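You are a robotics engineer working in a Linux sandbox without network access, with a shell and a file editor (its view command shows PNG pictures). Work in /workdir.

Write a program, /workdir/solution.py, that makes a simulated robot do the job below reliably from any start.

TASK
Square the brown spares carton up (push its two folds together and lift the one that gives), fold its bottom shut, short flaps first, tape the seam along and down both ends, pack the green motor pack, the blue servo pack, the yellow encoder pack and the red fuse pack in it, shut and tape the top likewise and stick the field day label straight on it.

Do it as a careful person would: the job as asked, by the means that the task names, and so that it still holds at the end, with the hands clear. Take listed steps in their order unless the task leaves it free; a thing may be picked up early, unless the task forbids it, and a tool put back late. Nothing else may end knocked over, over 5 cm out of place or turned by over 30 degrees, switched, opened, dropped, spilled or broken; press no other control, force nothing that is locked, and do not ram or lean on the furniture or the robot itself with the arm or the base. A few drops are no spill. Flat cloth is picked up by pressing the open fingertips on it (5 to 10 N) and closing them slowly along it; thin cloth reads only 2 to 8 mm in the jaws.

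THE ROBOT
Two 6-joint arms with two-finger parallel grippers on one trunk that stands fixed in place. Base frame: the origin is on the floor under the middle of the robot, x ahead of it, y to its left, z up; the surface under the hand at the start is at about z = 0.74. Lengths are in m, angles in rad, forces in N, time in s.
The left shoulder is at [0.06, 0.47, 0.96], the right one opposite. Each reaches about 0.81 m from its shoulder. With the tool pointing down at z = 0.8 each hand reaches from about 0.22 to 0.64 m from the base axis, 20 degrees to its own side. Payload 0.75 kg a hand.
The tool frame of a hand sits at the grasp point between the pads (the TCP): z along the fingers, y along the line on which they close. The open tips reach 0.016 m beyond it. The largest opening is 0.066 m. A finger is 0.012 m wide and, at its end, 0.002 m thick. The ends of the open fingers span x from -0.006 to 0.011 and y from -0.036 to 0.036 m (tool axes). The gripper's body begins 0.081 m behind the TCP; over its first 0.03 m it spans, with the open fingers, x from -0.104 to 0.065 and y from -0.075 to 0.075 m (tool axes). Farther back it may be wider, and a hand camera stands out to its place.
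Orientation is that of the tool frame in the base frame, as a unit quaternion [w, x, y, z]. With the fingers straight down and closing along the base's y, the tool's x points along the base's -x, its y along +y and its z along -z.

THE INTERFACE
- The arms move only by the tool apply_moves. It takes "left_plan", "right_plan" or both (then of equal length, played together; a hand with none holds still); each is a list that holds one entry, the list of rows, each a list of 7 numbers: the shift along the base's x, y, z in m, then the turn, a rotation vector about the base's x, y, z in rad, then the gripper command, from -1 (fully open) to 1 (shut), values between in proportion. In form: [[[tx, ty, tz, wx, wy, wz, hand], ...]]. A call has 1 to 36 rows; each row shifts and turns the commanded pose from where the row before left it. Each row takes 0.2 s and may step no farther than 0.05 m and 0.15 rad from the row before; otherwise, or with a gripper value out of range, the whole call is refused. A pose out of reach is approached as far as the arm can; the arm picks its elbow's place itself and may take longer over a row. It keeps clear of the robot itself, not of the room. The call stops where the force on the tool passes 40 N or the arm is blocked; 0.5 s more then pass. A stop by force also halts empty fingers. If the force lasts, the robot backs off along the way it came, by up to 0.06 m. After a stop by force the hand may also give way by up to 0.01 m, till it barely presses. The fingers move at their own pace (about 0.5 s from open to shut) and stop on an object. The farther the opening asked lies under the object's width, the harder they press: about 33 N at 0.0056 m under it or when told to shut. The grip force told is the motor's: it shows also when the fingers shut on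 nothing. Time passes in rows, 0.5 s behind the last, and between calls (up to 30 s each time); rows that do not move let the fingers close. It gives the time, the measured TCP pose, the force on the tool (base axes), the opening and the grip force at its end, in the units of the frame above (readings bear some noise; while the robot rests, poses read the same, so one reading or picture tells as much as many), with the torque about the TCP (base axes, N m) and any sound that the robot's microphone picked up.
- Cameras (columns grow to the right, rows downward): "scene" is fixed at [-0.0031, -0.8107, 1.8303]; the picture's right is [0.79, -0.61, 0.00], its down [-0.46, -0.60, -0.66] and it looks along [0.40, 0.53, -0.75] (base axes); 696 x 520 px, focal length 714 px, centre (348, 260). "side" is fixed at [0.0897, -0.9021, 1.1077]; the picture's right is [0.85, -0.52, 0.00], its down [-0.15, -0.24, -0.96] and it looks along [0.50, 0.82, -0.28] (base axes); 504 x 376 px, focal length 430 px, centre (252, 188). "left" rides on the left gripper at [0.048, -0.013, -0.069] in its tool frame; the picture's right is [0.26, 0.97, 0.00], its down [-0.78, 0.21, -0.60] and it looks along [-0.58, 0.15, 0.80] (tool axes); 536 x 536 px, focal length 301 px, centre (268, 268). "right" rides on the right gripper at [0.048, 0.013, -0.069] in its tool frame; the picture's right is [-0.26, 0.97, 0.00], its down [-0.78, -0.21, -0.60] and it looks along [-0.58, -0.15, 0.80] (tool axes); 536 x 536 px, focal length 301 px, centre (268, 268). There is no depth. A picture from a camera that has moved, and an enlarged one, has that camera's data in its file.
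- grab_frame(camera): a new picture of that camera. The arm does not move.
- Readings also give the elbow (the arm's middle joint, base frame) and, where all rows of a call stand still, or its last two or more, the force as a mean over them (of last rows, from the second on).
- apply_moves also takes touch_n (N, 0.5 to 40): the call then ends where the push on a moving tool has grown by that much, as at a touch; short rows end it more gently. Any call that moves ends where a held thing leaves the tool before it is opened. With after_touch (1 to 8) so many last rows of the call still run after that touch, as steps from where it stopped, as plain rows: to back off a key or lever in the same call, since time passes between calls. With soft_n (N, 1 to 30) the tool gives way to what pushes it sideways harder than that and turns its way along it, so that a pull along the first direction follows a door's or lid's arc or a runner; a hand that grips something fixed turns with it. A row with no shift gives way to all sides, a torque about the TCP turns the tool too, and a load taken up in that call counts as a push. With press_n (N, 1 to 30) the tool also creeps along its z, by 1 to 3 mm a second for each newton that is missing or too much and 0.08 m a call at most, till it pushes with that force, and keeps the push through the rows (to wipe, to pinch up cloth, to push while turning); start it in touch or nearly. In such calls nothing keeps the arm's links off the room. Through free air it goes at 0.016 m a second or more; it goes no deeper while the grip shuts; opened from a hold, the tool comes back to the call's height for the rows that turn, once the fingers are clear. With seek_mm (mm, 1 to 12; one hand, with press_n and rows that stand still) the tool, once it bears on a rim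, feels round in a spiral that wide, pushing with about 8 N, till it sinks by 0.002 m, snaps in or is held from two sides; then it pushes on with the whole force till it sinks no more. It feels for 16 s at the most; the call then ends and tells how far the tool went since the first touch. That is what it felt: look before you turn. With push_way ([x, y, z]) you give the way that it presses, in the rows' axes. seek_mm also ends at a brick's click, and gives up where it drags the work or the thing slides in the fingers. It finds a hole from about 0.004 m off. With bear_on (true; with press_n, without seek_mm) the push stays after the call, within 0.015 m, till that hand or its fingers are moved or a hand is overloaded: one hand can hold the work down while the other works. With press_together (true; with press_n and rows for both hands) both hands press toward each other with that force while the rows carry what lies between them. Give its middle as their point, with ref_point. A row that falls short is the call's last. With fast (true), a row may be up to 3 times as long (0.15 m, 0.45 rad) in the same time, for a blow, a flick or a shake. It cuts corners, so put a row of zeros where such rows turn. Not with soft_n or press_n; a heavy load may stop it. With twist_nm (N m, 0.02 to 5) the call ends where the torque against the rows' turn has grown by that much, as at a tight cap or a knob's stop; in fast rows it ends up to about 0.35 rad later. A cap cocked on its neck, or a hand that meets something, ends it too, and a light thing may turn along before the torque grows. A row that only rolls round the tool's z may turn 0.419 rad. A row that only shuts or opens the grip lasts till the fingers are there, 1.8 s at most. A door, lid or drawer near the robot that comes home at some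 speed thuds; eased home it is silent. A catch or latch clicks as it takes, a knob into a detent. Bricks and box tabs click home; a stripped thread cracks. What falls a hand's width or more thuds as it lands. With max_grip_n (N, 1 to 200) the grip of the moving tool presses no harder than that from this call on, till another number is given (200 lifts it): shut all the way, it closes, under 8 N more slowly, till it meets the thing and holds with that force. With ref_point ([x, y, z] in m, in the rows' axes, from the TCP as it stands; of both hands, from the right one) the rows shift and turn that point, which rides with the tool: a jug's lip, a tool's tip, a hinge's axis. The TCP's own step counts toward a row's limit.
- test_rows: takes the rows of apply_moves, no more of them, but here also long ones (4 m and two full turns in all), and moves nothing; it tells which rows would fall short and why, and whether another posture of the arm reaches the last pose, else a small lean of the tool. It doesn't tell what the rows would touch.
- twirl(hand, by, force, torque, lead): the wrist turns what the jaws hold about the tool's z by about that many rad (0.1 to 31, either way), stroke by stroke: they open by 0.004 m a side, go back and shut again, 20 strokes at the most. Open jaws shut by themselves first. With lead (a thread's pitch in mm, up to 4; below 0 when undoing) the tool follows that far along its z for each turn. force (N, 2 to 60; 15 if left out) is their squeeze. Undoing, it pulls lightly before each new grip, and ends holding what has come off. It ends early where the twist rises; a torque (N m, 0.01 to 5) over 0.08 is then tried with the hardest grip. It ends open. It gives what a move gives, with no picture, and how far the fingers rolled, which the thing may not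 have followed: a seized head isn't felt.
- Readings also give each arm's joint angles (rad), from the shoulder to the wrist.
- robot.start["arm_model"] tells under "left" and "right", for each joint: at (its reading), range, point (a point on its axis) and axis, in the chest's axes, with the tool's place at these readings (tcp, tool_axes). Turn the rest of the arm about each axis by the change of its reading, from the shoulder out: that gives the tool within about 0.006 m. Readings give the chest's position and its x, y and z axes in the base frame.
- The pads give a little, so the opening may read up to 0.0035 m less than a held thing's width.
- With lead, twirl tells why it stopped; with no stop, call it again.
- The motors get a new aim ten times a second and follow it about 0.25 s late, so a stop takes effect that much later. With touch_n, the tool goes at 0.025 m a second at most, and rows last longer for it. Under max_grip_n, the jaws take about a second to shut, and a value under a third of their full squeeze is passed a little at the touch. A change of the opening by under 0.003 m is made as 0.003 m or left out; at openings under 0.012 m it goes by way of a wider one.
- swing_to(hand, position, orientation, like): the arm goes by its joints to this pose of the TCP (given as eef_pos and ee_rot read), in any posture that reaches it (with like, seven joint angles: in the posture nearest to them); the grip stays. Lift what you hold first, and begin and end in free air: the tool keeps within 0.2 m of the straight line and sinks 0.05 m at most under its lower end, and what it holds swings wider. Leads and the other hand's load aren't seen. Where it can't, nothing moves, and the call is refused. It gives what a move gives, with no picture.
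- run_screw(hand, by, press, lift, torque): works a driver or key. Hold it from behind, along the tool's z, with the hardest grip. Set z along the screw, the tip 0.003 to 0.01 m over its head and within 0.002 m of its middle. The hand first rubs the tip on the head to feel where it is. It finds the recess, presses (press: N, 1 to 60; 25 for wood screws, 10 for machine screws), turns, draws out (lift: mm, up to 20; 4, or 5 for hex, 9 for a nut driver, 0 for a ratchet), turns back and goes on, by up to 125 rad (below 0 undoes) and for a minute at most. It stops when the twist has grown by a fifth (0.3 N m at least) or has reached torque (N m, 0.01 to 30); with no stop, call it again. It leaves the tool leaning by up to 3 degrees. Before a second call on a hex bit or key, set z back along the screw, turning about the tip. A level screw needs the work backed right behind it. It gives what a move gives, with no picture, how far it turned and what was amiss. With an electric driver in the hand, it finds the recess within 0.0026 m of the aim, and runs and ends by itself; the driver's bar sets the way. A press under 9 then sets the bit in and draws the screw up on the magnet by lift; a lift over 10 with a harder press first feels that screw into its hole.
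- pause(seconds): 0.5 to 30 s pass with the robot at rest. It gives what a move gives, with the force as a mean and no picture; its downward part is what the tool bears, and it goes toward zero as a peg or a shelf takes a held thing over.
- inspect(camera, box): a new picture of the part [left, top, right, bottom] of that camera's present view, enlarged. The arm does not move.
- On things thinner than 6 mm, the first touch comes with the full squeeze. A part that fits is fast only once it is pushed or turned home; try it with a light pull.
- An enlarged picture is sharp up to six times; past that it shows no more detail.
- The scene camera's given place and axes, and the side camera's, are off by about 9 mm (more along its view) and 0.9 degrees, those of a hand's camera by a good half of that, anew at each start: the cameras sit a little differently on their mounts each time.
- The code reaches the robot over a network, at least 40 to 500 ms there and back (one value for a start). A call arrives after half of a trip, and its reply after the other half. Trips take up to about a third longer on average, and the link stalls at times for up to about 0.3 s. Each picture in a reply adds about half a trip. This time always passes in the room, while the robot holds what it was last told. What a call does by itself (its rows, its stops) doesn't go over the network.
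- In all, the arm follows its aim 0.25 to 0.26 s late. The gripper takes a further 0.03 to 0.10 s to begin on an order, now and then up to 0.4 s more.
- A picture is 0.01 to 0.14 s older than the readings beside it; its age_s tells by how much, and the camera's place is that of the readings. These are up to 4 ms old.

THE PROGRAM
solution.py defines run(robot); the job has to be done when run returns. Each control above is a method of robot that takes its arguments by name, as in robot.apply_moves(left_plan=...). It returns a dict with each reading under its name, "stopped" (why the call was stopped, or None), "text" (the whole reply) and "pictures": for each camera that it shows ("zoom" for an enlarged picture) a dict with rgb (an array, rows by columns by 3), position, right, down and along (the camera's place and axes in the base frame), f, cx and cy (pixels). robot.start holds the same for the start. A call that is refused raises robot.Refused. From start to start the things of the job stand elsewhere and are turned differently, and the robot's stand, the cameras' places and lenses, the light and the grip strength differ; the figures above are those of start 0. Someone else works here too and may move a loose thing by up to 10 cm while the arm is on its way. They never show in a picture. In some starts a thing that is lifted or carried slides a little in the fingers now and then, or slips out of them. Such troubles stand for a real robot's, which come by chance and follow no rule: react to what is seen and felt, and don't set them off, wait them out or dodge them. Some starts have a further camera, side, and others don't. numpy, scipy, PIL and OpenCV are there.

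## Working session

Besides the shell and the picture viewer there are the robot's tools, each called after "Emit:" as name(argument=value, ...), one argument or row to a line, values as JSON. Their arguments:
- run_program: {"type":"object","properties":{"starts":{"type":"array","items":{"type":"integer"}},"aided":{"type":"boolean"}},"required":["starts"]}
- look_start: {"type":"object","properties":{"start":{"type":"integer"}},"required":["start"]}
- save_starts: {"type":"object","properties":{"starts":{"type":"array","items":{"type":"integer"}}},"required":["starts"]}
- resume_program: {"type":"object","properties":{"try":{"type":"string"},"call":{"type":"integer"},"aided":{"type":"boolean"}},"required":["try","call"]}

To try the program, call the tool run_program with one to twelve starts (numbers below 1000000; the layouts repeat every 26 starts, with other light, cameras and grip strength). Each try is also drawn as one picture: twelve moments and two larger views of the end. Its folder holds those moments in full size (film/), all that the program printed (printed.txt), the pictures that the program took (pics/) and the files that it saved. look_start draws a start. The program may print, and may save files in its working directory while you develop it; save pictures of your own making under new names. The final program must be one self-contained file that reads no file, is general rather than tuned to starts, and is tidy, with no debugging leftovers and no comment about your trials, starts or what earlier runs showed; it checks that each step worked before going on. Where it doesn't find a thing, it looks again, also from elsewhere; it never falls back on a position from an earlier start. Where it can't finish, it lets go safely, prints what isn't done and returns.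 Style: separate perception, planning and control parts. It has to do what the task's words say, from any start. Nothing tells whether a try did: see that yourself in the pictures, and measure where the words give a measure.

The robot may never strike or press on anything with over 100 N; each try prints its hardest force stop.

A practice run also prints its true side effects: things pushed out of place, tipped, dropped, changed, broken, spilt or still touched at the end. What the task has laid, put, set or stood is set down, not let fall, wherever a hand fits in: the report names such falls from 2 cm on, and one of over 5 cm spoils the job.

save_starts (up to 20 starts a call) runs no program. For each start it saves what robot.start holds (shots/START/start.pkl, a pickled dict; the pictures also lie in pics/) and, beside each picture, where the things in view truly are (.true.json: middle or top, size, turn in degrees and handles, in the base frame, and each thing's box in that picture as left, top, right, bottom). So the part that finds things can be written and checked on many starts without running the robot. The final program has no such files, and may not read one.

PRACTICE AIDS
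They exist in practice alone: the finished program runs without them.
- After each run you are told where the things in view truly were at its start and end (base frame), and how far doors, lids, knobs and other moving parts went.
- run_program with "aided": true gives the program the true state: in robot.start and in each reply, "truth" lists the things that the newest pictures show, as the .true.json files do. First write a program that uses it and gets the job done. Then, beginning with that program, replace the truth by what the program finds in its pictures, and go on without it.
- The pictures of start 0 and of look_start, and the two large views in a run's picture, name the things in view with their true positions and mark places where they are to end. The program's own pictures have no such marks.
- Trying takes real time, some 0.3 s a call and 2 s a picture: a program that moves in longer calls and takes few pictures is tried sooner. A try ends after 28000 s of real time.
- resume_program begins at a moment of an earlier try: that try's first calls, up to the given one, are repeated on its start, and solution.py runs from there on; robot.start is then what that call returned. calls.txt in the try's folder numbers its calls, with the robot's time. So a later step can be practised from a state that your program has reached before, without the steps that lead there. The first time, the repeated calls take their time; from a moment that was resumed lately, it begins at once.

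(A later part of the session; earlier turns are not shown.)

```bash
cd /workdir; sed -n 400,600p src/f_plan.py; cat src/h_hands.py
```

```text
        moves = [(self.drag(a, b), None) for a, b in zip(way, way[1:])] + [(Move(squaring(lying.frame), 0), None)]
        moves += [*self.work_moves(Carton(work, True, (0, 0, 0, 0))), *self.work_moves(upright.folded(0, 0, 0, 0))]
        for axis in [clamp_axis(upright)] + [clamp_axis(Sleeve(lying.frame * Pose(x * X), rad(90))) for x in (0, -0.04)]:
            moves.append((Move({side: [fork(side, axis, roll, 0.03) for roll in (0, 180)] for side in SIDES}, 0.045), None))
        balls = np.concatenate(
            [self.balls(side, along(path), move.gap, held) for move, held in moves for side, path in move.paths.items()]
            + [swept(outline(Sleeve.flat(0, 0, 0)) - (0, 0, TABLE, 0), along([flat.middle for flat in way], 0.02, 0.1)),
               outline(upright, *(Sleeve(lying.frame * Pose(x * X), rad(135)) for x in (0, -0.04)))])
        return balls[balls[:, 2] - balls[:, 3] < TABLE + 0.07]

    # ---- the packs

    @staticmethod
    def grasps(side, block, stowing=False, straight=False):
        """A hand's ways to take a pack, with their costs. The jaws set the pack square to themselves."""
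        slants = [(0, 0)] + [(9, 0), (-9, 0), (17, 0), (-17, 0), (0, 14), (0, -14)] * (not straight)
        for tilt, (sideways, askew), spun, play in itertools.product(
                (8, 0, 16) + (24, 32, 40) * (not stowing), slants, map(block.spun, range(4)), (0.026, 0.018, 0.011)):
            width, grip = spun.size[1] + 0.006 * bool(askew), pack_grip(spun.size, tilt)
            if width < 0.056 and not (stowing and spun.size[1] > spun.size[0]):
                gripped = spun.pose * Pose().turned(turn(Z, rad(askew)) @ turn(X, rad(sideways)), grip(TIP))
                yield (0.012 * abs(tilt - 8) + 0.03 * abs(sideways) + 0.02 * abs(askew)
                       + 20 * (0.026 - play + width - min(block.size[:2])),
                       Grasp(side, Block(gripped, spun.size), grip, min(width + play, MAX_GAP)))

    def grasp(self, name, side, block, stowing=False):
        """The best grasp of a pack: on the table, or in the carton to put it right."""
        carton = self.world.things["carton"]
        inside = isinstance(carton, Carton) and carton.holds(block)

        def margins(grasp):
            yield from self.margins(grasp, (name,) + ("carton",) * inside)
            if inside:
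                yield self.world.room_inside(self.balls(side, along(grasp.paths[side]), grasp.gap))

        return choose(self.grasps(side, block, stowing, stowing and not inside), margins, "take the %s pack" % name)

    def first_to_move(self, names):
        """Which of these packs is best moved first, and by which hand. The right one has to hand it over."""
        options = [(cost + 0.25 * (side == "right") - 0.1 * grasp.block.pose.p[1], (name, grasp)) for name in names
                   for side in SIDES for cost, grasp in self.grasps(side, self.world.things[name])]
        name, grasp = choose(options, lambda option: self.margins(option[1], option[:1]), "take a pack out of the way")
        return name, grasp.side

    def spot(self, name, grasp, suits, costs):
        """Where a grasped pack is best put down: a free place that suits."""
        shoulder = self.models[grasp.side].shoulder

        def margins(block):
            yield (block.corners()[:, 0].min() - self.world.edge) / 0.02
            yield (self.world.clearance(outline(block), (name,)) - 0.01) / 0.035
            yield from suits(block)
            yield from self.margins(grasp._replace(block=block), (name,))

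        return choose([(costs(place.p) + 0.002 * abs(aside),
                        standing_on(TABLE, grasp.block.size, *place.p[:2], bearing(shoulder - place.p) + rad(aside)))
                       for place in places((0.28, 0.58, 0.02), (-0.12, 0.46, 0.02), (0, 0, 1))
                       for aside in (0, 45, -45, 90, -90)], margins, "put the %s pack down" % name)

    def handing_over(self, name, grasp):
        """Where a grasped pack is put down for the other hand to take it."""
        taker = OTHER[grasp.side]

        def suits(block):
            yield (0.64 - norm((block.pose.p - self.models[taker].shoulder)[:2])) / 0.04
            yield max(min(self.margins(Grasp(taker, spun, pack_grip(spun.size), MAX_GAP), (name,)))
                      for spun in map(block.spun, range(4)) if spun.size[1] <= spun.size[0])

        return self.spot(name, grasp, suits, lambda point: norm((point - MIDDLE)[:2]))

    def blocking(self, name, side):
        """The pack that lies nearest to the middle, if there is no room to hand this one over."""
        things = self.world.things
        if self.can(self.handing_over, name, self.grasp(name, side, things[name])):
            return None
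        return min((other for other in PACKS if other in things and other != name), default=None,
                   key=lambda other: norm(middle(things[other]) - MIDDLE))

    def in_the_way(self, name, traffic, work):
        """Whether a pack lies in the traffic, or will be out of reach once the carton stands at its work place."""
        block, later = self.world.things[name], self.with_carton(Carton(work, False, np.radians((0, 0, -60, -60))))
        return distance_from(block, traffic) < 0.01 or not (self.can(later.grasp, name, "left", block)
                                                            or self.can(later.grasp, name, "right", block, True))

    def parking(self, name, grasp, traffic):
        """Where the left hand puts a grasped pack to have it out of the traffic."""
        return self.spot(name, grasp, lambda spot: [(distance_from(spot, traffic) - 0.018) / 0.02],
                         lambda point: 1.5 * norm((point - grasp.block.pose.p)[:2]))

    # ---- the gun

    def gun_grasp(self, carton):
        """A grasp of the gun with which the carton can be taped. The jaws set right a gun that lies a little askew."""
        frame = self.world.things["gun"].frame

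        def margins(grasp):
            yield from self.margins(grasp, ("gun",))
            for times in (0, 1.3):
                yield self.models["right"].rate(taping(carton, sagged(grasp.grip, times)))[0] + 0.1

        return choose([(0.01 * (31 - tilt) + 0.025 * abs(askew),
                        GunGrasp(frame.turned(turn(Z, rad(askew)), frame(gun_grip().p)), gun_grip(tilt)))
                       for tilt in (31, 27, 23, 19) for askew in (0, 7, -7)], margins, "take the tape gun")

    def gun_return(self, frame, grip):
        """The move that lays the gun down where it was, or nearly so."""
        return choose([(0.03 * abs(askew), GunGrasp(frame.turned(turn(Z, rad(askew))), grip)) for askew in (0, 8, -8, 16, -16)],
                      lambda move: self.margins(move, ("gun", "table")), "lay the tape gun down")

    def handle_grips(self):
        """The right hand's poses on the handle of the fallen gun that it has room for, with their costs and styles."""
        gun = self.world.things["gun"]
        for style in itertools.product((0, 0.04, 0.075), (1, -1), (0, 20, -20, 40, -40, 55, -55), (0, 22, -22)):
            taken = on_handle(gun, *style)
            if (min(self.margins(Move({"right": descent(taken, 0.13)}, GunGrasp.gap), ("gun", "table"))) > 0
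                    and distance_from(gun.blocks()[1], self.balls("right", descent(taken), GunGrasp.gap)) > 0):
                yield 0.005 * abs(style[2]) + 0.015 * abs(style[3]), taken, style

    def gun_righting(self, home):
        """The move that takes a fallen gun back to where it was, or at least toward there."""
        def hoists(taken, sign, tilt):
            """The hand leans back so far that the gun hangs with its roller ahead, and doesn't stand on it."""
            for tilts in itertools.product((5, -20), (tilt - 42, tilt - 55)):
                for place in (home.shifted(vec(x, y, 0)) for x in (0, -0.05) for y in (0, 0.04, -0.04, 0.08)):
                    path = hoisting(taken, place, sign, tilts, self.models["right"].shoulder)
                    hanging = [Pose(pose.p - Z * 0.2) for pose in along(path[3:5])]
                    yield 0.005 * np.abs(tilts).sum() + 4 * effort(home, place) - 2, (path, hanging + [place], 0.003)

        def tows(taken):
            for k, turning in itertools.product((1, 0.6, 0.3, 0), (1, 0.5, 0)):
                place = Pose(gun.frame.p + k * (home.p - gun.frame.p) * (1, 1, 0),
                             turn(Z, turning * wrap(home.yaw - gun.frame.yaw)) @ gun.frame.R)
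                frames = along([gun.frame, place])[1:] + ([toppling(place, 90) * place] if gun.up == 0 else [])
                if gun.up == 0 or effort(gun.frame, place) > 0.03:
                    yield 3 * effort(home, place), (towing(gun, taken, place), frames, 0.006)

        def margins(option):
            path, frames, _ = option
            yield from self.margins(Move({"right": path}, GunGrasp.gap), ("gun", "table"))
            yield self.world.room(outline(*map(Gun, frames)), ("gun", "table")) + 0.8

        gun, options = self.world.things["gun"], []
        for cost, taken, (ahead, sign, tilt, sideways) in self.handle_grips():
            ways = itertools.chain(tows(taken), hoists(taken, sign, tilt) if gun.up < 0 and ahead == sideways == 0 else ())
            options += [(cost + more, option) for more, option in ways]
        path, frames, squeeze = choose(options, margins, "put the fallen tape gun back")
        return Righting({"right": path}, GunGrasp.gap, gun.handle.size[1 if gun.up else 2] - squeeze, Gun(frames[-1]))

    # ---- the label

    def labelling(self):
        """The best way to take the label and stick it on, and its margin."""
        carton, label = self.world.things["carton"], self.world.things["feeder"].frame

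        def margins(way):
            place = label_place(carton, way.side)
            dabs = dabbing(place, 0.031, way.tilt) + dabbing(place, -0.033, way.tilt)
            yield from self.margins(way, ("feeder",))
            yield from self.margins(Move({way.side: laying(place, way.flip, way.skew)}, 0.01), ("carton",))
            yield from self.margins(Move({OTHER[way.side]: dabs}, 0.03), ("carton",))

        way = choose([(0.02 * abs(skew) + 0.005 * (tilt - 25), Labelling(side, label, flip, skew, tilt))
                      for side in SIDES for flip in (1, -1) for skew in (0, 15, -15, 30, -30) for tilt in (25, 40, 55)],
                     margins, "take the label and stick it on")
        return way, min(margins(way)) - 0.02 * abs(way.skew)

    def labelling_place(self):
        """Where the shut carton has to stand for the label to be taken and stuck on."""
        carton = self.world.things["carton"]

        def margins(moved):
            if moved is not carton:
                yield (moved.pieces()[0][:, 0].min() - self.world.edge + 0.01) / 0.03
                frames = along([carton.frame, moved.frame])
                yield self.world.room(outline(*map(carton.moved, frames)), ("carton", "table")) + 0.2
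            planner = self.with_carton(moved)
            yield planner.labelling()[1] if self.can(planner.labelling) else -1.0
            if moved is not carton:
                yield self.sliding(carton, moved.frame)[1] if self.can(self.sliding, carton, moved.frame) else -1.0

        return choose([(-0.5, carton)] + [(effort(carton.frame, place), carton.moved(place)) for place in
                                          places((0.33, 0.45, 0.03), (-0.34, 0.18, 0.04), (-15, 45, 15))],
                      margins, "take the label and stick it on")


def part(move, first, last=None):
    """Some of a move's waypoints."""
    return {side: path[first:last] for side, path in move.paths.items()}


class Hands:
    """Takes the hands about the room on clear ways."""

    def __init__(self, rig, planner):
        self.rig, self.planner = rig, planner
        self.held = dict.fromkeys(SIDES)  # balls that cover what each hand holds, in its tool frame

    def balls(self, side):
        return self.planner.balls(side, [self.rig[side].aim], self.rig[side].gap, self.held[side])

    def travel(self, side, path, gap=None, other_stays=False):
        """Bring a hand to the start of a path, in the posture that suits all of it. The other hand makes way.

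        A heavy thing is carried low, and turned the short way round.
        """
        arm, held = self.rig[side], self.held[side]
        margin, goal = arm.model.rate(path, arm.aimed)
        if margin < -0.2:
            raise Trouble("a move of the %s arm is out of reach" % side)
        if arm.weight:
            goal = min((q for room, q in arm.model.postures(path) if room >= min(margin, 0.1)),
                       key=functools.partial(arm.model.turning, arm.aimed))
        widest = arm.gap if gap is None or held is not None else max(arm.gap, gap)

        def route():
            return self.planner.route(side, arm.aimed, goal, widest, held, self.balls(OTHER[side]), arm.weight > 0)

        if np.abs(goal - arm.aimed).max() > 0.002:
            if not other_stays and (apart(self.planner.balls(side, along(path), widest, held), self.balls(OTHER[side])) < 0.05
                                    or not self.planner.can(route)):
                self.rest(OTHER[side])
            for q in route():
                self.rig.swing({side: q}, spin=0.7 if held is None else 0.4)
        if gap is not None and held is None:
            self.rig.set_jaws(side, gap)

    def begin(self, move):
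        for k, (side, path) in enumerate(move.paths.items()):
            there = self.rig[side].aim.gap(path[0])[0] < 0.02
            self.travel(side, path, move.gap, k > 0 or there and len(move.paths) > 1)

    def rest(self, side):
        self.travel(side, [self.planner.home(side)], other_stays=True)

    def hold(self, side, thing=None, grip=None, weight=0.0, balance=(0, 0, 0)):
        """Note what a hand holds from now on: a thing in its own frame, and the hand's pose in that frame."""
        arm = self.rig[side]
        self.held[side] = None if thing is None else swept(outline(thing), [grip.inv()])
        arm.weight, arm.balance = weight, np.zeros(3) if thing is None else grip.inv()(balance)

    def withdraw(self, side):
        """Draw a hand out of whatever it is doing: a little back, and up."""
        arm = self.rig[side]
        here = arm.pose
        inward = unit((arm.model.shoulder - here.p) * (1, 1, 0))
        rise = max(SAFE_LEVEL - 0.05 - here.p[2], 0)
        for height, back in ((rise, 0), (rise, 0.04), (rise / 2, 0.04), (0, 0)) if rise else ():
            drawn = here.shifted(-here.R[:, 2] * 0.025)
            path = [here, drawn, drawn.shifted(Z * height + inward * back)]
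            if self.planner.can(arm.track, along(path)):
                self.rig.go({side: path}, speed=0.08)
                break

    def take_over(self, side):
        """The robot refuses this while the hands are close together."""
        try:
            self.rig.take_over(side)
        except self.rig.robot.Refused:
            self.rest(side)
            self.rig.take_over(side)


class Scout:
    """Keeps the planner's world up to date by looking at it."""

    def __init__(self, eyes, hands):
        self.eyes, self.hands, self.rig, self.planner = eyes, hands, hands.rig, hands.planner
        self.fallen = {}  # the points of the table over which things have left a hand

    def sights(self, cameras):
        """Pictures from where the cameras are now."""
        return [self.eyes.read(self.eyes.view(camera), np.concatenate(
            [self.hands.balls(side) for side in SIDES if side != camera])) for camera in cameras]

    def look(self, target, sides, distance, around=0, slant=35):
        """Pictures of a target by those of these hands that get to see it, from their shoulders' side or so far round."""
        sights = []
        for side in sides:
            view = side, target, distance, bearing(self.rig[side].model.shoulder - target) + rad(around), slant
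            if self.hands.held[side] is None and self.planner.can(self.planner.watch, *view):
                self.hands.begin(self.planner.watch(*view))
                sights += self.sights([side])
        return sights

    def look_at_end(self, side):
        """A picture of the end of the carton that is toward a hand, and of its top."""
        carton = self.planner.world.things["carton"]
        target = carton.frame((0, SIGN[side] * END, carton.top - 0.01))
        self.hands.begin(self.planner.watch(side, target, 0.24, bearing(target - carton.frame.p), 45))
        return self.sights([side])[0]

    def look_inside(self, name):
        """Find the open carton anew from right above, and a pack if it is in there."""
        world = self.planner.world
        sights = [sight for around in (70, -20)
                  for sight in self.look(world.things["carton"].frame(Z * 0.05), ["right"], 0.29, around, 12)]
        carton = self.locate("carton", sights=sights)
        tops = [block.corners()[:, 2].max() for block in world.packed.values()]
        block = find_pack(sights, name, TABLE + vec(FLOOR, *tops))
        return block if block and carton.holds(block) else None

    def look_at_label(self):
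        """The angle by which the label is askew on the carton; None if it is not on there."""
        sights = self.look(self.planner.world.things["carton"].frame(Z * TALL), SIDES, 0.33, 0, 25)
        place = label_place(self.locate("carton", sights=sights), "left")
        label = find_label(sights, place)
        return label and abs(wrap(label.yaw - place.yaw))

    def sweep(self):
        """Pictures of the whole table."""
        sights = []
        for side, y in (("left", 0.4), ("left", 0.2), ("left", 0), ("right", -0.1), ("right", -0.35), ("right", -0.6)):
            for x, around in ((0.36, 25), (0.54, -25)):
                sights += self.look(vec(x, y, TABLE), [side], 0.36, around)
        return sights + self.sights(["scene"])

    def survey(self):
        """Calibrate the arms and the cameras, and find everything."""
        rig, views = self.rig, []
        for side in SIDES:
            rig.take_over(side)
            rig.set_jaws(side, MAX_GAP)
        for k, poses in enumerate(zip(*(surveying(side, rig[side].model.shoulder) for side in SIDES))):
            rig.swing({side: rig[side].model.rate([pose], rig[side].aimed)[1] for side, pose in zip(SIDES, poses)})
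            views += [self.eyes.view(camera) for camera in SIDES + ("scene",) * (k in (0, len(SURVEY) - 1))]
        sights = self.eyes.calibrate(views)
        if self.chart(sights):
            missing = self.chart(sights + self.sweep())
            if missing:
                raise Trouble("not to be seen: " + ", ".join(TITLES[name] for name in missing))

    def chart(self, sights):
        """Make the world from these pictures; returns the names of the things that they don't show."""
        things = {name: thing for name in COLOURS if (thing := self.find(sights, name))}
        edge = table_edge(sights)
        known = [block for thing in things.values() for block in thing.blocks()]
        self.planner.world = World(edge, things, clutter(sights, edge, known))
        return [name for name in COLOURS if name not in things]

    @staticmethod
    def find(sights, name, around=None, *guesses):
        if name in PACKS:
            return find_pack(sights, name, (TABLE,), around)
        if name != "carton":
            return find_gun(sights) if name == "gun" else find_feeder(sights, *guesses)
        if not guesses:
            return find_flat_carton(sights)
        fits = [(find_sleeve if isinstance(guess, Sleeve) else find_carton)(sights, guess) for guess in guesses]
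        return max(filter(None, fits), default=None, key=lambda fit: covered(sights, fit.pieces(), lambda s: s.evidence("brown")))

    def locate(self, name, sides=None, sights=(), rivals=()):
        """Find a thing anew: in the pictures given, then from near where it was, then all over the table.

        The rivals are other ways in which it may lie.
        """
        things, sights = self.planner.world.things, list(sights)
        target = self.fallen.pop(name, middle(things[name]))
        sides = sides or (SIDES if name == "carton" else ["left" if target[1] > -0.03 else "right"])
        distance = 0.4 if name == "carton" else 0.3
        looks = [functools.partial(self.look, target, sides, distance + more, around)
                 for more, around in ((0, 0), (0.06, 50), (0.06, -50))]
        if name == "gun":
            looks[0] = lambda: self.look(target, sides, 0.38, 45, 25) + self.look(target, sides, distance)
        for look in [list] * bool(sights) + looks + [self.sweep]:
            sights += look()
            thing = sights and self.find(sights, name, target, things[name], *rivals)
            if name in PACKS and isinstance(things["carton"], Carton):
                if things["carton"].holds(thing) if thing else look is looks[0]:
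                    thing = self.look_inside(name)
            if thing:
                things[name] = thing
                return thing
        raise Trouble("the %s is not to be seen" % TITLES[name])

    def stays(self, name, sides):
        """Whether a thing that these hands have come to is where it was taken to be. If not, it is found anew."""
        before = self.planner.world.things[name]
        sights = self.sights([side for side in sides if self.hands.held[side] is None])
        if name not in PACKS and shown_in_place(sights + self.sights(["scene"]), COLOURS[name], before):
            return True
        now = self.locate(name, sights=sights if name in PACKS else ())
        return norm(middle(now) - middle(before)) < 0.015
```

```bash
cd /workdir; cat exp/full.py; cat src/y_dev.py; ls runs/111_start63 | head -80
```

```text
def hook(job,tap):
    after(job,'meet',lambda: tap.say('met',describe(job.carton),job.rig['right'].force))
    for n in ('bend','finish','carry'): after(job,n,lambda: snap(tap,'c','scene',job.carton.frame((0,0,0.1)),0.5))
    f=Scout.look_at_end
    def g(self,side):
        s=f(self,side); cv2.imwrite('s_%03d_end.png'%tap.n,s.view.rgb[...,::-1]); return s
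    Scout.look_at_end=g
    r=Job.recover; n=[0]
    def rec(self):
        snap(tap,'fail','scene'); n[0]+=1
        if n[0]>9: raise SystemExit
        r(self)
    Job.recover=rec
def run(robot):
    try: dev_run(robot, hook=hook)
    except SystemExit: pass


# ---------------------------------------------------------------- development helpers
import pickle, json, os, glob, io, time, traceback
np.set_printoptions(precision=3, suppress=True, linewidth=170)
_G = globals()


class _P(pickle.Pickler):
    def persistent_id(self, o):
        if isinstance(o, type) and _G.get(o.__name__) is o and o.__module__ == Pose.__module__: return o.__name__
        if isinstance(o, Tap): return '@robot'


def dumps(o):
    b = io.BytesIO(); _P(b).dump(o); return b.getvalue()


def loads(b, robot=None):
    class U(pickle.Unpickler):
        def persistent_load(self, k): return robot if k == '@robot' else _G[k]
    return U(io.BytesIO(b)).load()


class Tap:
    """Wraps the robot; logs every call and keeps the newest truth."""
    def __init__(self, robot):
        self._r = robot; self.start = robot.start; self.Refused = robot.Refused
        self.truth = {}; self.n = 0; self.k = 0; self.job = None; self.last = robot.start; self.log = open('log.txt', 'w')
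        self._take(robot.start)
    def _take(self, r):
        self.fresh = set()
        for t in r.get('truth') or []:
            k = t['name'].replace('brown spares ', ''); self.truth[k] = t; self.fresh.add(k)
        if 'left_eef_pos' in r: self.last = r
    def say(self, *a):
        self.log.write('# ' + ' '.join(str(x) for x in a) + '\n'); self.log.flush()
    def __getattr__(self, name):
        f = getattr(self._r, name)
        def call(**k):
            try: r = f(**k)
            except self.Refused as e:
                self.say('REFUSED', name, e); raise
            self.n += 1; self._take(r)
            o = {a: b for a, b in k.items() if not a.endswith('_plan') and a not in ('position', 'orientation', 'like')}
            n = [(a[0], len(b[0])) for a, b in k.items() if a.endswith('_plan')]
            who = [f.name for f in traceback.extract_stack()[:-1] if f.name not in ('play', 'go', 'run', '<module>', 'call', 'wrapped')][-3:]
            s = '%d %s %s%s t=%s %s' % (self.n, name[:5], n or '', o or '', self.last.get('time_s'), '/'.join(who))
            if r.get('stopped'): s += ' STOP=' + str(r['stopped'])
            if 'left_eef_pos' in r and name != 'grab_frame':
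                for h in SIDES:
                    if self.job and (h + '_plan' in k or k.get('hand') == h or name == 'pause'):
                        a = self.job.rig[h]; q = np.array(r[h + '_joint angles'])[a.model.used] + a.offsets; m = a.model.chain(q)[0]
                        s += ' |%s p%s e%s f%s g%.0f' % (h[0], m.p, ((m.p - a.aim.p) * 1000).round().astype(int), np.round(r[h + '_ft_force']).astype(int), 1000 * r[h + '_finger_gap'])
                extra = [l for l in r['text'].split('\n') if not l.startswith(('time_s', 'left_', 'right_', 'chest', 'truth', 'left joints', 'right joints', 'stops so far')) and l.strip()]
                if extra: s += ' || ' + '; '.join(extra)[:400]
            self.log.write(s + '\n'); self.log.flush()
            return r
        return call


def snap(tap, name, cam='scene', centre=None, size=0.5):
    """Saves a picture, enlarged about a point if one is given."""
    if centre is None:
        p = tap.grab_frame(camera=cam)['pictures'][cam]
    else:
        c = tap.cams[cam]; d = np.array(centre) - c['position']; z = d @ c['along']
        u, v = c['cx'] + c['f'] * (d @ c['right']) / z, c['cy'] + c['f'] * (d @ c['down']) / z
        W, H = 2 * c['cx'], 2 * c['cy']; w = min(W, c['f'] * size / z) / 2; h = w * H / W
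        u = min(max(u, w), W - w); v = min(max(v, h), H - h)
        p = tap.inspect(camera=cam, box=[int(u - w), int(v - h), int(u + w), int(v + h)])['pictures']['zoom']
    im = np.ascontiguousarray(p['rgb'][..., ::-1]); im = (255 * (im / 255.) ** 0.75).astype(np.uint8)
    cv2.putText(im, name, (5, 20), 0, 0.7, (0, 255, 255), 2)
    cv2.imwrite('s_%03d_%s.png' % (tap.n, name), im)
    return p


fp = lambda F: '(%.3f %.3f %.1f)' % (*F.p[:2], math.degrees(F.yaw))


def describe(t):
    if isinstance(t, Sleeve): return 'sleeve%s %.0f' % (fp(t.frame), math.degrees(t.angle))
    if isinstance(t, Carton): return 'carton%s %s %s' % (fp(t.frame), 'inv' if t.inverted else 'up', np.degrees(t.flaps).round())
    if isinstance(t, Block): return 'block%s h%.3f' % (fp(t.pose), t.size[2])
    return 'None' if t is None else fp(t.frame) + (' up%d z%s' % (t.up, t.frame.R[:, 1].round(1)) if isinstance(t, Gun) else '')


def true_carton(tap):
    T = tap.truth; s = ''
    if 'carton inside' in tap.fresh: s += ' in %s y%s t%s' % (T['carton inside']['top'], T['carton inside']['yaw'], T['carton inside'].get('tilt'))
    for k in sorted(T):
        if 'now' in T[k] and k in tap.fresh: s += ' %s=%d' % (''.join(w[0] for w in k.split()[1:3]), T[k]['now'])
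    return s


def gunstate(job, tap, tag=''):
    """In-hand error of the gun from truth."""
    a = job.rig['right']; tap.grab_frame(camera='right'); t = tap.truth['red tape gun']; G = a.pose * job.in_hand[1].grip.inv()
    c, h = G.inv()(np.array(t['centre'])), G.inv()(np.array(t['handles'][0])); d = c - h
    tap.say(tag, 'gun c', (c * 1000).round(), 'pitch %.1f pry %.1f' % (math.degrees(math.atan2(d[2], d[0])), math.degrees(math.atan2(d[1], d[0]) - math.atan2(0.0173, 0.0937))), '' if 'red tape gun' in tap.fresh else 'stale')


def ends(job, tap):
    """Close pictures of both ends of the carton."""
    c = job.carton
    for side in SIDES:
        way = SIGN[side] * c.frame.R[:, 1]; target = c.frame((0, SIGN[side] * END, c.top - 0.02))
        opts = [(0.01 * abs(sl - 55) + 0.005 * abs(a), Move({side: [watching(target, turn(Z, rad(a)) @ way, 0.24, sl)]}, MAX_GAP)) for sl in (35, 45, 55, 65) for a in (0, 20, -20, 40, -40)]
        job.hands.begin(choose(opts, job.planner.margins, 'look')); snap(tap, 'end', side)


def after(job, name, extra):
    """Runs extra() after each call of a Job method."""
    f = getattr(Job, name)
    def g(self, *a, **k):
        r = f(self, *a, **k); extra(); return r
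    setattr(Job, name, g)


def dev_run(robot, until=None, hook=None, state=None):
    tap = Tap(robot); first = 0
    if isinstance(state, dict): state = state[int(os.getcwd().split('start')[-1])]
    if state:
        fn, = glob.glob('/workdir/runs/%s_start*/state_*_%s.pkl' % tuple(state.split(':'))) if '_' not in state else glob.glob('/workdir/runs/%s/state_*_%s.pkl' % tuple(state.split(':')))
        first, job, tap.cams, tap.n, truth, last = loads(open(fn, 'rb').read(), tap); tap.truth = {**truth, **tap.truth}; tap.last = last
        if not hasattr(job.planner.world, 'packed'): job.planner.world.packed = job.packed; first = first - (first > 4) - (first > 13)
    else:
        tap.cams = {c: {k: v for k, v in p.items() if k != 'rgb'} for c, p in robot.start['pictures'].items()}; job = Job(tap)
    tap.job = job; _G['TAP'] = tap

    def logged(name):
        f = _G[name]
        def wrapped(sights, *a):
            if 'pack' in name: tap.say('levels', a[1:])  if a[1:] else None
            t0 = time.process_time(); r = f(sights, *a)
            tap.say(name, a[0] if a and isinstance(a[0], str) else '', describe(r) if not isinstance(r, Pose) else (r.p, np.degrees(to_rotvec(r.R))), '%.1fs' % (time.process_time() - t0),
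                    ('TRUE' + true_carton(tap)) if 'carton' in name or 'sleeve' in name else '')
            if len(sights) < (20 if 'gun' in name else 8): open('f_%03d_%s.pkl' % (tap.n, name), 'wb').write(dumps(([(s.view, job.eyes.gains[s.view.camera]) for s in sights], a, r)))
            return r
        _G[name] = wrapped
    for name in [n for n in _G if n.startswith('find_')]: logged(name)
    init = Trouble.__init__
    def trouble(self, *a):
        Exception.__init__(self, *a)
        if 'choose' not in [f.name for f in traceback.extract_stack()[-2:]]: tap.say('TROUBLE', *a)
    Trouble.__init__ = trouble
    now = [first]
    def dump():
        last = {k: v for k, v in tap.last.items() if k in ('time_s',)}
        open('state_%02d_%d.pkl' % (now[0], tap.n), 'wb').write(dumps((now[0], job, tap.cams, tap.n, tap.truth, last)))
    approach = Job.approach
    def dumping(self, *a):
        if not glob.glob('state_*_%d.pkl' % tap.n): dump()
        return approach(self, *a)
    Job.approach = dumping
    if hook and hook(job, tap): return job
    for i, (words, step) in enumerate(job.steps()):
        if i < first: continue
        now[0] = i
        for f in glob.glob('state_*_%d.pkl' % tap.n): os.remove(f)
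        dump()
        if i == until: print('until', tap.n, tap.last['time_s']); return job
        tap.say('STEP', i, words, tap.n)
        if not job.attempt(words, step): print('FAILED at', i, tap.n); return job
    print('done', tap.n, tap.last['time_s'])
    return job
calls.txt
f_050_find_pack.pkl
f_063_find_pack.pkl
f_066_find_pack.pkl
f_079_find_pack.pkl
f_082_find_pack.pkl
f_095_find_pack.pkl
f_108_find_sleeve.pkl
f_124_find_sleeve.pkl
f_128_find_sleeve.pkl
f_158_find_sleeve.pkl
f_182_find_carton.pkl
f_182_find_sleeve.pkl
f_187_find_carton.pkl
f_211_find_carton.pkl
f_246_find_carton.pkl
f_274_find_carton.pkl
f_279_find_gun.pkl
f_300_find_carton.pkl
f_323_find_held_gun.pkl
f_362_find_carton.pkl
f_391_find_carton.pkl
f_417_find_carton.pkl
f_422_find_carton.pkl
f_447_find_carton.pkl
f_467_find_carton.pkl
f_496_find_carton.pkl
f_516_find_carton.pkl
f_537_find_carton.pkl
f_557_find_carton.pkl
f_584_find_carton.pkl
f_610_find_carton.pkl
f_636_find_carton.pkl
f_662_find_carton.pkl
film
film.png
log.txt
pics
printed.txt
s_183_c.png
s_212_c.png
s_247_c.png
s_275_c.png
s_301_c.png
s_364_end.png
s_366_end.png
s_392_c.png
s_418_c.png
s_437_fail.png
s_468_c.png
s_486_fail.png
s_517_c.png
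s_538_c.png
s_558_c.png
s_574_fail.png
s_598_fail.png
s_624_fail.png
s_650_fail.png
s_676_fail.png
solution.py
state_00_0.pkl
state_01_108.pkl
state_01_48.pkl
state_01_63.pkl
state_01_79.pkl
state_01_95.pkl
state_02_124.pkl
state_02_128.pkl
state_03_158.pkl
state_04_183.pkl
state_04_187.pkl
state_04_212.pkl
state_04_247.pkl
state_05_275.pkl
state_05_279.pkl
state_05_301.pkl
state_05_309.pkl
state_06_366.pkl
state_06_392.pkl
state_07_418.pkl
```

```bash
cd /workdir; cat src/g_rig.py
```

```text
# ======================================================================
# Control: moving the arms
# ======================================================================

ROW_TIME = 0.2


class Arm:
    """One arm: turns true tool poses into commands that make up for its offsets, sag and friction."""

    def __init__(self, side, start):
        self.side = side
        self.model = ArmModel(start["arm_model"][side], np.array(start["chest position"], float))
        self.offsets = np.zeros(6)  # true joint angles less the readings
        self.jaws = -1.0
        self.weight, self.balance = 0.0, np.zeros(3)  # of what it holds, in the tool frame
        self.update(start)
        self.hold()

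    def update(self, reply):
        w, x, y, z = reply[self.side + "_ee_rot"]
        self.reported = Pose(reply[self.side + "_eef_pos"], Rotation.from_quat([x, y, z, w]).as_matrix())
        self.read = np.array(reply[self.side + "_joint angles"], float)[self.model.used]
        self.force = np.array(reply[self.side + "_ft_force"], float)
        self.gap = float(reply[self.side + "_finger_gap"])

    def correct(self, offsets):
        self.offsets = offsets
        self.model.limits = self.model.ranges + np.column_stack([np.maximum(offsets, 0), np.minimum(offsets, 0)])

    @property
    def q(self):
        return self.read + self.offsets

    @property
    def pose(self):
        return self.model.chain(self.q)[0]

    def hold(self):
        """Take over the robot's own state after a stop: it aims at where it stands."""
        self.aim, self.sent, self.wanted = self.pose, self.reported, self.read
        self.lead, self.trim = np.zeros(6), np.zeros(6)

    def track(self, poses):
        track = self.model.follow(poses, self.q)
        if track is None or self.model.room(track) < 0:
            raise Trouble("a move of the %s arm is out of reach" % self.side)
        return track

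    def bearing_load(self, pose, q):
        """The joint angles to aim at for the hand to be at a pose, whose true joint angles are q."""
        return q - self.offsets + self.model.give(q, pose.pushing(Z * self.weight, pose(self.balance)).load)

    def row(self, pose, q):
        wanted = self.bearing_load(pose, q) + self.trim
        self.lead = np.clip(self.lead + 10 * (wanted - self.wanted), -JOINT_FRICTION, JOINT_FRICTION)
        command = self.model.chain(wanted + self.lead)[0]
        step = np.r_[command.p - self.sent.p, to_rotvec(command.R @ self.sent.R.T)]
        step[:3] *= min(1.0, 0.0495 / max(norm(step[:3]), 1e-9))
        step[3:] *= min(1.0, 0.149 / max(norm(step[3:]), 1e-9))
        self.sent = Pose(self.sent.p + step[:3], from_rotvec(step[3:]) @ self.sent.R)
        self.aim, self.wanted = pose, wanted
        return [float(v) for v in step] + [self.jaws]

    @property
    def aimed(self):
        return self.track([self.aim])[0]


class Rig:
    """Both arms. Goals are true tool poses, given as {side: pose or list of poses}."""

    def __init__(self, robot):
        self.robot = robot
        self.arms = {s: Arm(s, robot.start) for s in SIDES}
        self.heard = ""  # the sounds of the last call

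    def __getitem__(self, side):
        return self.arms[side]

    def note(self, reply, sides):
        """Take in the reply to a call in which these hands took part."""
        for arm in self.arms.values():
            arm.update(reply)
        self.heard = reply["text"].partition("heard:")[2].partition("\n")[0]
        if reply["stopped"]:
            for side in sides:
                self[side].hold()
            raise Trouble(reply["stopped"])
        return reply

    def jump(self, side, q):
        """Let the robot go to these near joint angles by its own way; its aim is known from then on."""
        arm = self[side]
        aim = arm.model.chain(q)[0]
        wanted, like = arm.bearing_load(aim, q), np.zeros(7)
        like[arm.model.used] = wanted
        command = arm.model.chain(wanted)[0]
        x, y, z, w = Rotation.from_matrix(command.R).as_quat()
        self.note(self.robot.swing_to(hand=side, position=command.p.tolist(), orientation=[w, x, y, z], like=like.tolist()),
                  [side])
        arm.hold()
        arm.aim, arm.sent, arm.wanted = aim, command, wanted

    def take_over(self, side):
        self.jump(side, self[side].q)

    def play(self, paths):
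        """Send each hand's poses, one a row."""
        tracks = {s: list(zip(poses, self[s].track(poses))) for s, poses in paths.items()}
        for first in range(0, max(len(t) for t in tracks.values()), 36):
            plans = {s + "_plan": [[self[s].row(*step) for step in t[first:first + 36]]] for s, t in tracks.items()}
            if "out of reach" in self.note(self.robot.apply_moves(**plans), tracks)["text"]:
                for side in tracks:
                    self.take_over(side)
                raise Trouble("a move fell short")

    def go(self, paths, speed=0.15, spin=0.6):
        """Move through waypoints along straight lines; the hands reach their n-th waypoints together."""
        paths = {s: [self[s].aim] + (p if isinstance(p, list) else [p]) for s, p in paths.items()}
        legs = max(len(p) for p in paths.values()) - 1
        paths = {s: p + [p[-1]] * (legs + 1 - len(p)) for s, p in paths.items()}
        steps = {s: [] for s in paths}
        for i in range(legs):
            seconds = 0.0
            for s, p in paths.items():
                distance, angle = p[i].gap(p[i + 1])
                seconds = max(seconds, distance / speed, angle / spin, norm(p[i + 1].load - p[i].load) / 12)
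                if distance > 0.05:
                    self[s].trim = np.zeros(6)
            rows = max(1, math.ceil(seconds / ROW_TIME - 1e-6))
            for s, p in paths.items():
                steps[s] += [p[i].toward(p[i + 1], k / rows) for k in range(1, rows + 1)]
        self.play(steps)

    def push(self, paths, speed):
        """Go through waypoints against something that yields. A hand that trails pushes harder till it has caught up."""
        more = dict.fromkeys(paths, 0.0)
        for poses in zip(*paths.values()):
            goals = dict(zip(paths, poses))
            ways = {side: pose.load[:3] / max(norm(pose.load[:3]), 0.1) for side, pose in goals.items()}
            for _ in range(4):
                self.go({side: pose.pushing(more[side] * ways[side]) for side, pose in goals.items()}, speed)
                lags = {side: (pose.p - self[side].pose.p) @ ways[side] for side, pose in goals.items()}
                for side, lag in lags.items():
                    if lag:
                        missing = lag / self[side].model.softness(self[side].q, ways[side])
                        more[side] = float(np.clip(more[side] + 0.8 * missing, -norm(goals[side].load[:3]), 8))
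                if max(lags.values()) < 0.007:
                    break
            if max(lags.values()) > 0.014:
                raise Trouble("what the hands push doesn't yield")

    def set_jaws(self, side, gap):
        jaws = float(np.clip(1 - 2 * gap / MAX_GAP, -1, 1))
        if jaws != self[side].jaws:
            self[side].jaws = jaws
            self.play({side: [self[side].aim]})

    def settle(self, sides, tolerances=(0.0015, 0.003, 0.005)):
        """In free air, bring the hands onto their aims by making up for what the joints still miss."""
        for tolerance in tolerances:
            late = [self[s] for s in sides if self[s].pose.gap(self[s].aim)[0] > tolerance]
            for arm in late:
                arm.trim = arm.trim + np.clip(arm.aimed - arm.q, -0.03, 0.03)
            if late:
                self.play({arm.side: [arm.aim] for arm in late})

    def swing(self, goals, speed=0.22, spin=0.7):
        """Go to joint angles. The robot's own planner takes a wrist through its straight posture."""
        starts, rows = {}, 0
        for side, goal in goals.items():
            arm = self[side]
            arm.trim = np.zeros(6)
            stops = arm.model.stops(arm.aimed, goal)
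            if len(stops) > 2:
                self.swing({side: stops[1]}, speed, spin)
                self.jump(side, stops[2])
            starts[side] = arm.aimed
            probe = [arm.model.chain(q)[0] for q in np.linspace(starts[side], goal, 13)]
            seconds = 12 * max(max(np.divide(a.gap(b), (speed, spin))) for a, b in zip(probe, probe[1:]))
            rows = max(rows, math.ceil(seconds / ROW_TIME - 0.01))
        if rows:
            self.play({s: [self[s].model.chain(q)[0] for q in np.linspace(starts[s], goals[s], rows + 1)[1:]] for s in goals})

    def pause(self, seconds):
        self.note(self.robot.pause(seconds=seconds), SIDES)


class Eyes:
    """Takes pictures and places them with the calibration."""

    def __init__(self, robot, rig):
        self.robot, self.rig = robot, rig
        self.calibration = Calibration({side: rig[side].model for side in SIDES})
        self.gains = {}

    def view(self, camera):
        return View(self.robot.grab_frame(camera=camera)["pictures"][camera], camera, self.rig.arms.get(camera))

    def read(self, view, hiding=None):
        """The view as a sight, without what lies behind the hiding balls."""
        self.calibration.place(view)
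        if hiding is not None:
            view.cover(hiding)
        return Sight(view, self.gains[view.camera])

    def calibrate(self, views):
        if self.calibration.fit(views) > 0.003:
            raise Trouble("the pictures don't agree well enough to calibrate the arms")
        for camera in Calibration.CAMERAS:
            self.gains[camera] = white_balance([view for view in views if view.camera == camera])
        for side in SIDES:
            self.rig[side].correct(self.calibration.offsets(side))
            self.rig.take_over(side)
        return [self.read(view) for view in views]
```

```bash
cd /workdir; for s in 62 63 65 69; do echo == $s; awk '/STEP 6/{f=1} /STEP 7/{f=0} f' runs/111_start$s/log.txt | grep -E "carry|^#" | cut -c1-230 | tail -9; done
```

```text
== 62
400 apply [('l', 6), ('r', 6)] t=652.4 g/carry/reach |l p[ 0.317 -0.033  0.855] e[ 2 -1  2] f[-1  2  1] g45 |r p[ 0.504 -0.266  0.857] e[ 1 -1  6] f[-2  0  2] g45
401 apply [('l', 1), ('r', 1)] t=653.3 carry/reach/settle |l p[ 0.315 -0.032  0.852] e[ 0  1 -1] f[ 0 -1  2] g45 |r p[ 0.504 -0.265  0.85 ] e[0 0 0] f[-2 -1  3] g45
402 apply [('l', 7), ('r', 7)] t=655.4 turn_over/g/carry |l p[ 0.326 -0.052  0.846] e[-2 -2  3] f[-9 14  2] g45 |r p[ 0.49  -0.253  0.832] e[ 1 -5 -8] f[14 -8 -4] g45
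403 apply [('l', 7), ('r', 7)] t=657.6 turn_over/g/carry |l p[ 0.329 -0.051  0.906] e[ 0 -1 -2] f[-6  7 -4] g45 |r p[ 0.49  -0.254  0.903] e[ 0 -6 -3] f[12 -8 -5] g45
404 apply [('l', 36), ('r', 36)] t=665.5 turn_over/g/carry |l p[ 0.333 -0.039  0.9  ] e[ 0 -2 -1] f[-6  9 -3] g45 |r p[ 0.487 -0.252  0.895] e[ 0 -5 -5] f[12 -9 -3] g45
405 apply [('l', 10), ('r', 10)] t=668.2 turn_over/g/carry |l p[ 0.334 -0.038  0.905] e[ 0 -3  2] f[-5  7 -4] g45 |r p[ 0.486 -0.252  0.898] e[ 2 -6 -3] f[ 6 -8 -3] g45
406 apply [('l', 10), ('r', 10)] t=670.9 turn_over/g/carry |l p[ 0.336 -0.039  0.832] e[ 1 -5  7] f[-8 11  3] g45 |r p[ 0.489 -0.254  0.833] e[ 5 -8 10] f[ -2 -10  12] g45
407 apply [('l', 13), ('r', 13)] t=674.2 turn_over/g/carry |l p[ 0.312 -0.003  0.998] e[ 1 -1  0] f[ 0 -1 -3] g45 |r p[ 0.508 -0.28   0.994] e[ 1 -1 -1] f[ 1  0 -2] g45
# find_carton  carton(0.415 -0.146 37.3) up [0. 0. 0. 0.] 0.1s TRUE in [0.413, -0.144, 0.748] y-53.0 tNone bb=90 bt=1 bw=88 ft=1 lb=91 lt=1 lw=91 rt=1 rw=91
== 63
402 apply [('l', 6), ('r', 6)] t=707.1 g/carry/reach |l p[ 0.319 -0.016  0.857] e[0 0 4] f[-2  3  1] g45 |r p[ 0.508 -0.252  0.85 ] e[ 1 -2  0] f[-6 -1  2] g45
403 apply [('l', 1), ('r', 1)] t=708.1 carry/reach/settle |l p[ 0.321 -0.015  0.852] e[ 1  0 -1] f[-1  3  2] g45 |r p[ 0.506 -0.249  0.85 ] e[0 1 0] f[ 3  0 -1] g45
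404 apply [('l', 7), ('r', 7)] t=710.3 turn_over/g/carry |l p[ 0.331 -0.037  0.843] e[-2 -4  0] f[-9 13  2] g45 |r p[ 0.493 -0.239  0.839] e[ 0 -6 -1] f[14 -8 -5] g45
405 apply [('l', 7), ('r', 7)] t=712.5 turn_over/g/carry |l p[ 0.334 -0.034  0.907] e[ 1 -1 -1] f[-6  7 -4] g45 |r p[ 0.493 -0.238  0.902] e[ 0 -5 -4] f[12 -7 -4] g45
406 apply [('l', 36), ('r', 36)] t=720.6 turn_over/g/carry |l p[ 0.336 -0.035  0.9  ] e[ 1 -1 -1] f[-6  9 -3] g45 |r p[ 0.487 -0.247  0.895] e[ 0 -4 -4] f[11 -8 -4] g45
407 apply [('l', 10), ('r', 10)] t=723.4 turn_over/g/carry |l p[ 0.334 -0.038  0.902] e[-1 -3 -1] f[-7  9 -2] g45 |r p[ 0.485 -0.252  0.898] e[ 1 -5 -3] f[ 7 -9 -4] g45
408 apply [('l', 10), ('r', 10)] t=726.3 turn_over/g/carry |l p[ 0.335 -0.038  0.832] e[ 0 -3  7] f[-6 10  2] g45 |r p[ 0.487 -0.253  0.827] e[ 3 -6  5] f[-2 -9  7] g45
409 apply [('l', 13), ('r', 13)] t=729.7 turn_over/g/carry |l p[ 0.311 -0.002  0.996] e[ 0  0 -2] f[-1 -1 -2] g45 |r p[ 0.507 -0.279  0.993] e[ 0  0 -2] f[ 1  1 -3] g45
# find_carton  carton(0.421 -0.123 34.1) up [0. 0. 0. 0.] 0.1s TRUE in [0.354, -0.167, 0.818] y-55.0 tNone bb=90 bt=0 bw=92 fb=90 lb=90 lt=0 lw=87 rb=91 rw=87
== 65
563 apply [('l', 6), ('r', 6)] t=1042.2 g/carry/reach |l p[ 0.319 -0.017  0.854] e[0 0 1] f[-2  3  2] g45 |r p[ 0.505 -0.253  0.852] e[ 1 -1  2] f[-5 -2  1] g45
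564 apply [('r', 1)] t=1043.3 carry/reach/settle |r p[ 0.504 -0.252  0.85 ] e[ 0  0 -1] f[-6  0  1] g45
565 apply [('l', 7), ('r', 7)] t=1045.6 turn_over/g/carry |l p[ 0.332 -0.036  0.848] e[ 0 -2  5] f[-8 14  2] g45 |r p[ 0.491 -0.241  0.836] e[ 0 -6 -5] f[14 -9 -3] g45
566 apply [('l', 7), ('r', 7)] t=1048.1 turn_over/g/carry |l p[ 0.331 -0.036  0.906] e[-1 -1 -2] f[-6  7 -2] g45 |r p[ 0.491 -0.241  0.901] e[ 1 -6 -4] f[12 -7 -4] g45
567 apply [('l', 36), ('r', 36)] t=1056.2 turn_over/g/carry |l p[ 0.335 -0.035  0.901] e[ 1 -1  0] f[-6  9 -3] g45 |r p[ 0.487 -0.249  0.895] e[ 0 -6 -5] f[12 -9 -4] g45
568 apply [('l', 10), ('r', 10)] t=1059.1 turn_over/g/carry |l p[ 0.334 -0.037  0.905] e[ 0 -2  2] f[-5  7 -4] g45 |r p[ 0.485 -0.253  0.898] e[ 1 -7 -3] f[ 6 -8 -2] g45
569 apply [('l', 10), ('r', 10)] t=1062.0 turn_over/g/carry |l p[ 0.335 -0.038  0.833] e[ 0 -3  7] f[-8 12  2] g45 |r p[ 0.487 -0.253  0.827] e[ 3 -7  4] f[ -1 -10   6] g45
570 apply [('l', 13), ('r', 13)] t=1065.7 turn_over/g/carry |l p[ 0.311 -0.003  0.997] e[0 0 0] f[ 0  0 -2] g45 |r p[ 0.508 -0.28   0.993] e[ 0  0 -2] f[ 0  0 -3] g45
# find_carton  carton(0.420 -0.123 35.9) up [0. 0. 0. 0.] 0.1s TRUE in [0.354, -0.17, 0.818] y-51.0 tNone bb=90 bt=0 bw=92 fb=90 lb=90 lt=0 lw=87 rb=91 rw=87
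== 69
447 apply [('l', 6), ('r', 6)] t=686.8 g/carry/reach |l p[ 0.295 -0.05   0.855] e[0 0 2] f[-2  2  1] g45 |r p[ 0.467 -0.296  0.852] e[0 1 1] f[-4  0  1] g45
448 apply [('l', 1)] t=687.6 carry/reach/settle |l p[ 0.294 -0.052  0.852] e[-1 -1 -1] f[-1  3  2] g45
449 apply [('l', 7), ('r', 7)] t=689.6 turn_over/g/carry |l p[ 0.307 -0.071  0.844] e[ 0 -3  1] f[-8 14  2] g45 |r p[ 0.455 -0.284  0.84 ] e[ 1 -6  0] f[ 12 -10  -4] g45
450 apply [('l', 7), ('r', 7)] t=691.7 turn_over/g/carry |l p[ 0.307 -0.07   0.905] e[-1 -2 -3] f[-6  8 -4] g45 |r p[ 0.454 -0.284  0.903] e[ 0 -6 -3] f[11 -9 -4] g45
451 apply [('l', 36), ('r', 36)] t=699.5 turn_over/g/carry |l p[ 0.321 -0.06   0.901] e[4 0 0] f[-5 11 -1] g45 |r p[ 0.451 -0.287  0.895] e[-1 -6 -4] f[10 -8 -4] g45
452 apply [('l', 10), ('r', 10)] t=702.2 turn_over/g/carry |l p[ 0.32  -0.061  0.902] e[ 0 -2 -1] f[-5  7 -4] g45 |r p[ 0.452 -0.289  0.899] e[ 2 -6 -2] f[ 5 -9 -3] g45
453 apply [('l', 10), ('r', 10)] t=704.8 turn_over/g/carry |l p[ 0.32  -0.063  0.834] e[ 0 -4  9] f[-6 11  2] g45 |r p[ 0.454 -0.29   0.832] e[ 5 -7  9] f[  2 -11   9] g44
454 apply [('l', 13), ('r', 13)] t=708.0 turn_over/g/carry |l p[ 0.299 -0.025  0.996] e[ 0 -1 -1] f[ 0 -1 -3] g45 |r p[ 0.47  -0.318  0.994] e[ 0 -1 -1] f[ 1  0 -3] g45
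# find_carton  carton(0.415 -0.155 28.1) up [0. 0. 0. 0.] 0.1s TRUE in [0.415, -0.155, 0.911] y-62.0 tNone bb=90 bw=88 fb=90 ft=-1 lb=91 lt=0 lw=92 rb=91 rw=92
```

```bash
cd /workdir; for s in 62 63 65 69 66 67 70; do echo == $s; grep -E "STEP (6|7)" runs/111_start$s/log.txt;  ls runs/111_start$s/film | tr '\n' ' '; done; tail -3 runs/111_start63/calls.txt
```

```text
== 62
# STEP 6 turning it over 390
# STEP 7 opening its top wide 416
00_0s.png 01_44s.png 02_124s.png 03_242s.png 04_363s.png 05_500s.png 06_608s.png 07_701s.png 08_844s.png 09_1063s.png 10_1140s.png 11_1318s.png == 63
# STEP 6 turning it over 366
# STEP 7 opening its top wide 418
00_0s.png 01_49s.png 02_165s.png 03_236s.png 04_429s.png 05_554s.png 06_696s.png 07_770s.png 08_936s.png 09_1020s.png 10_1143s.png 11_1161s.png == 65
# STEP 6 turning it over 528
# STEP 7 opening its top wide 579
00_0s.png 01_105s.png 02_220s.png 03_554s.png 04_806s.png 05_987s.png 06_1226s.png 07_1384s.png 08_1511s.png 09_1639s.png 10_1733s.png 11_1844s.png == 69
# STEP 6 turning it over 437
# STEP 7 opening its top wide 463
00_0s.png 01_48s.png 02_148s.png 03_215s.png 04_319s.png 05_441s.png 06_554s.png 07_622s.png 08_735s.png 09_793s.png 10_878s.png 11_938s.png == 66
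# STEP 6 turning it over 483
# STEP 7 opening its top wide 508
00_0s.png 01_100s.png 02_198s.png 03_300s.png 04_502s.png 05_684s.png 06_842s.png 07_1033s.png 08_1225s.png 09_1364s.png 10_1486s.png 11_1603s.png == 67
# STEP 6 turning it over 370
# STEP 7 opening its top wide 396
00_0s.png 01_44s.png 02_154s.png 03_240s.png 04_353s.png 05_572s.png 06_671s.png 07_826s.png 08_967s.png 09_1136s.png 10_1337s.png 11_1423s.png == 70
# STEP 6 turning it over 378
# STEP 7 opening its top wide 404
00_0s.png 01_42s.png 02_115s.png 03_200s.png 04_301s.png 05_421s.png 06_581s.png 07_693s.png 08_822s.png 09_928s.png 10_1043s.png 11_1195s.png 678 1158.3 s apply_moves
679 1159.3 s swing_to
680 1160.4 s swing_to
```

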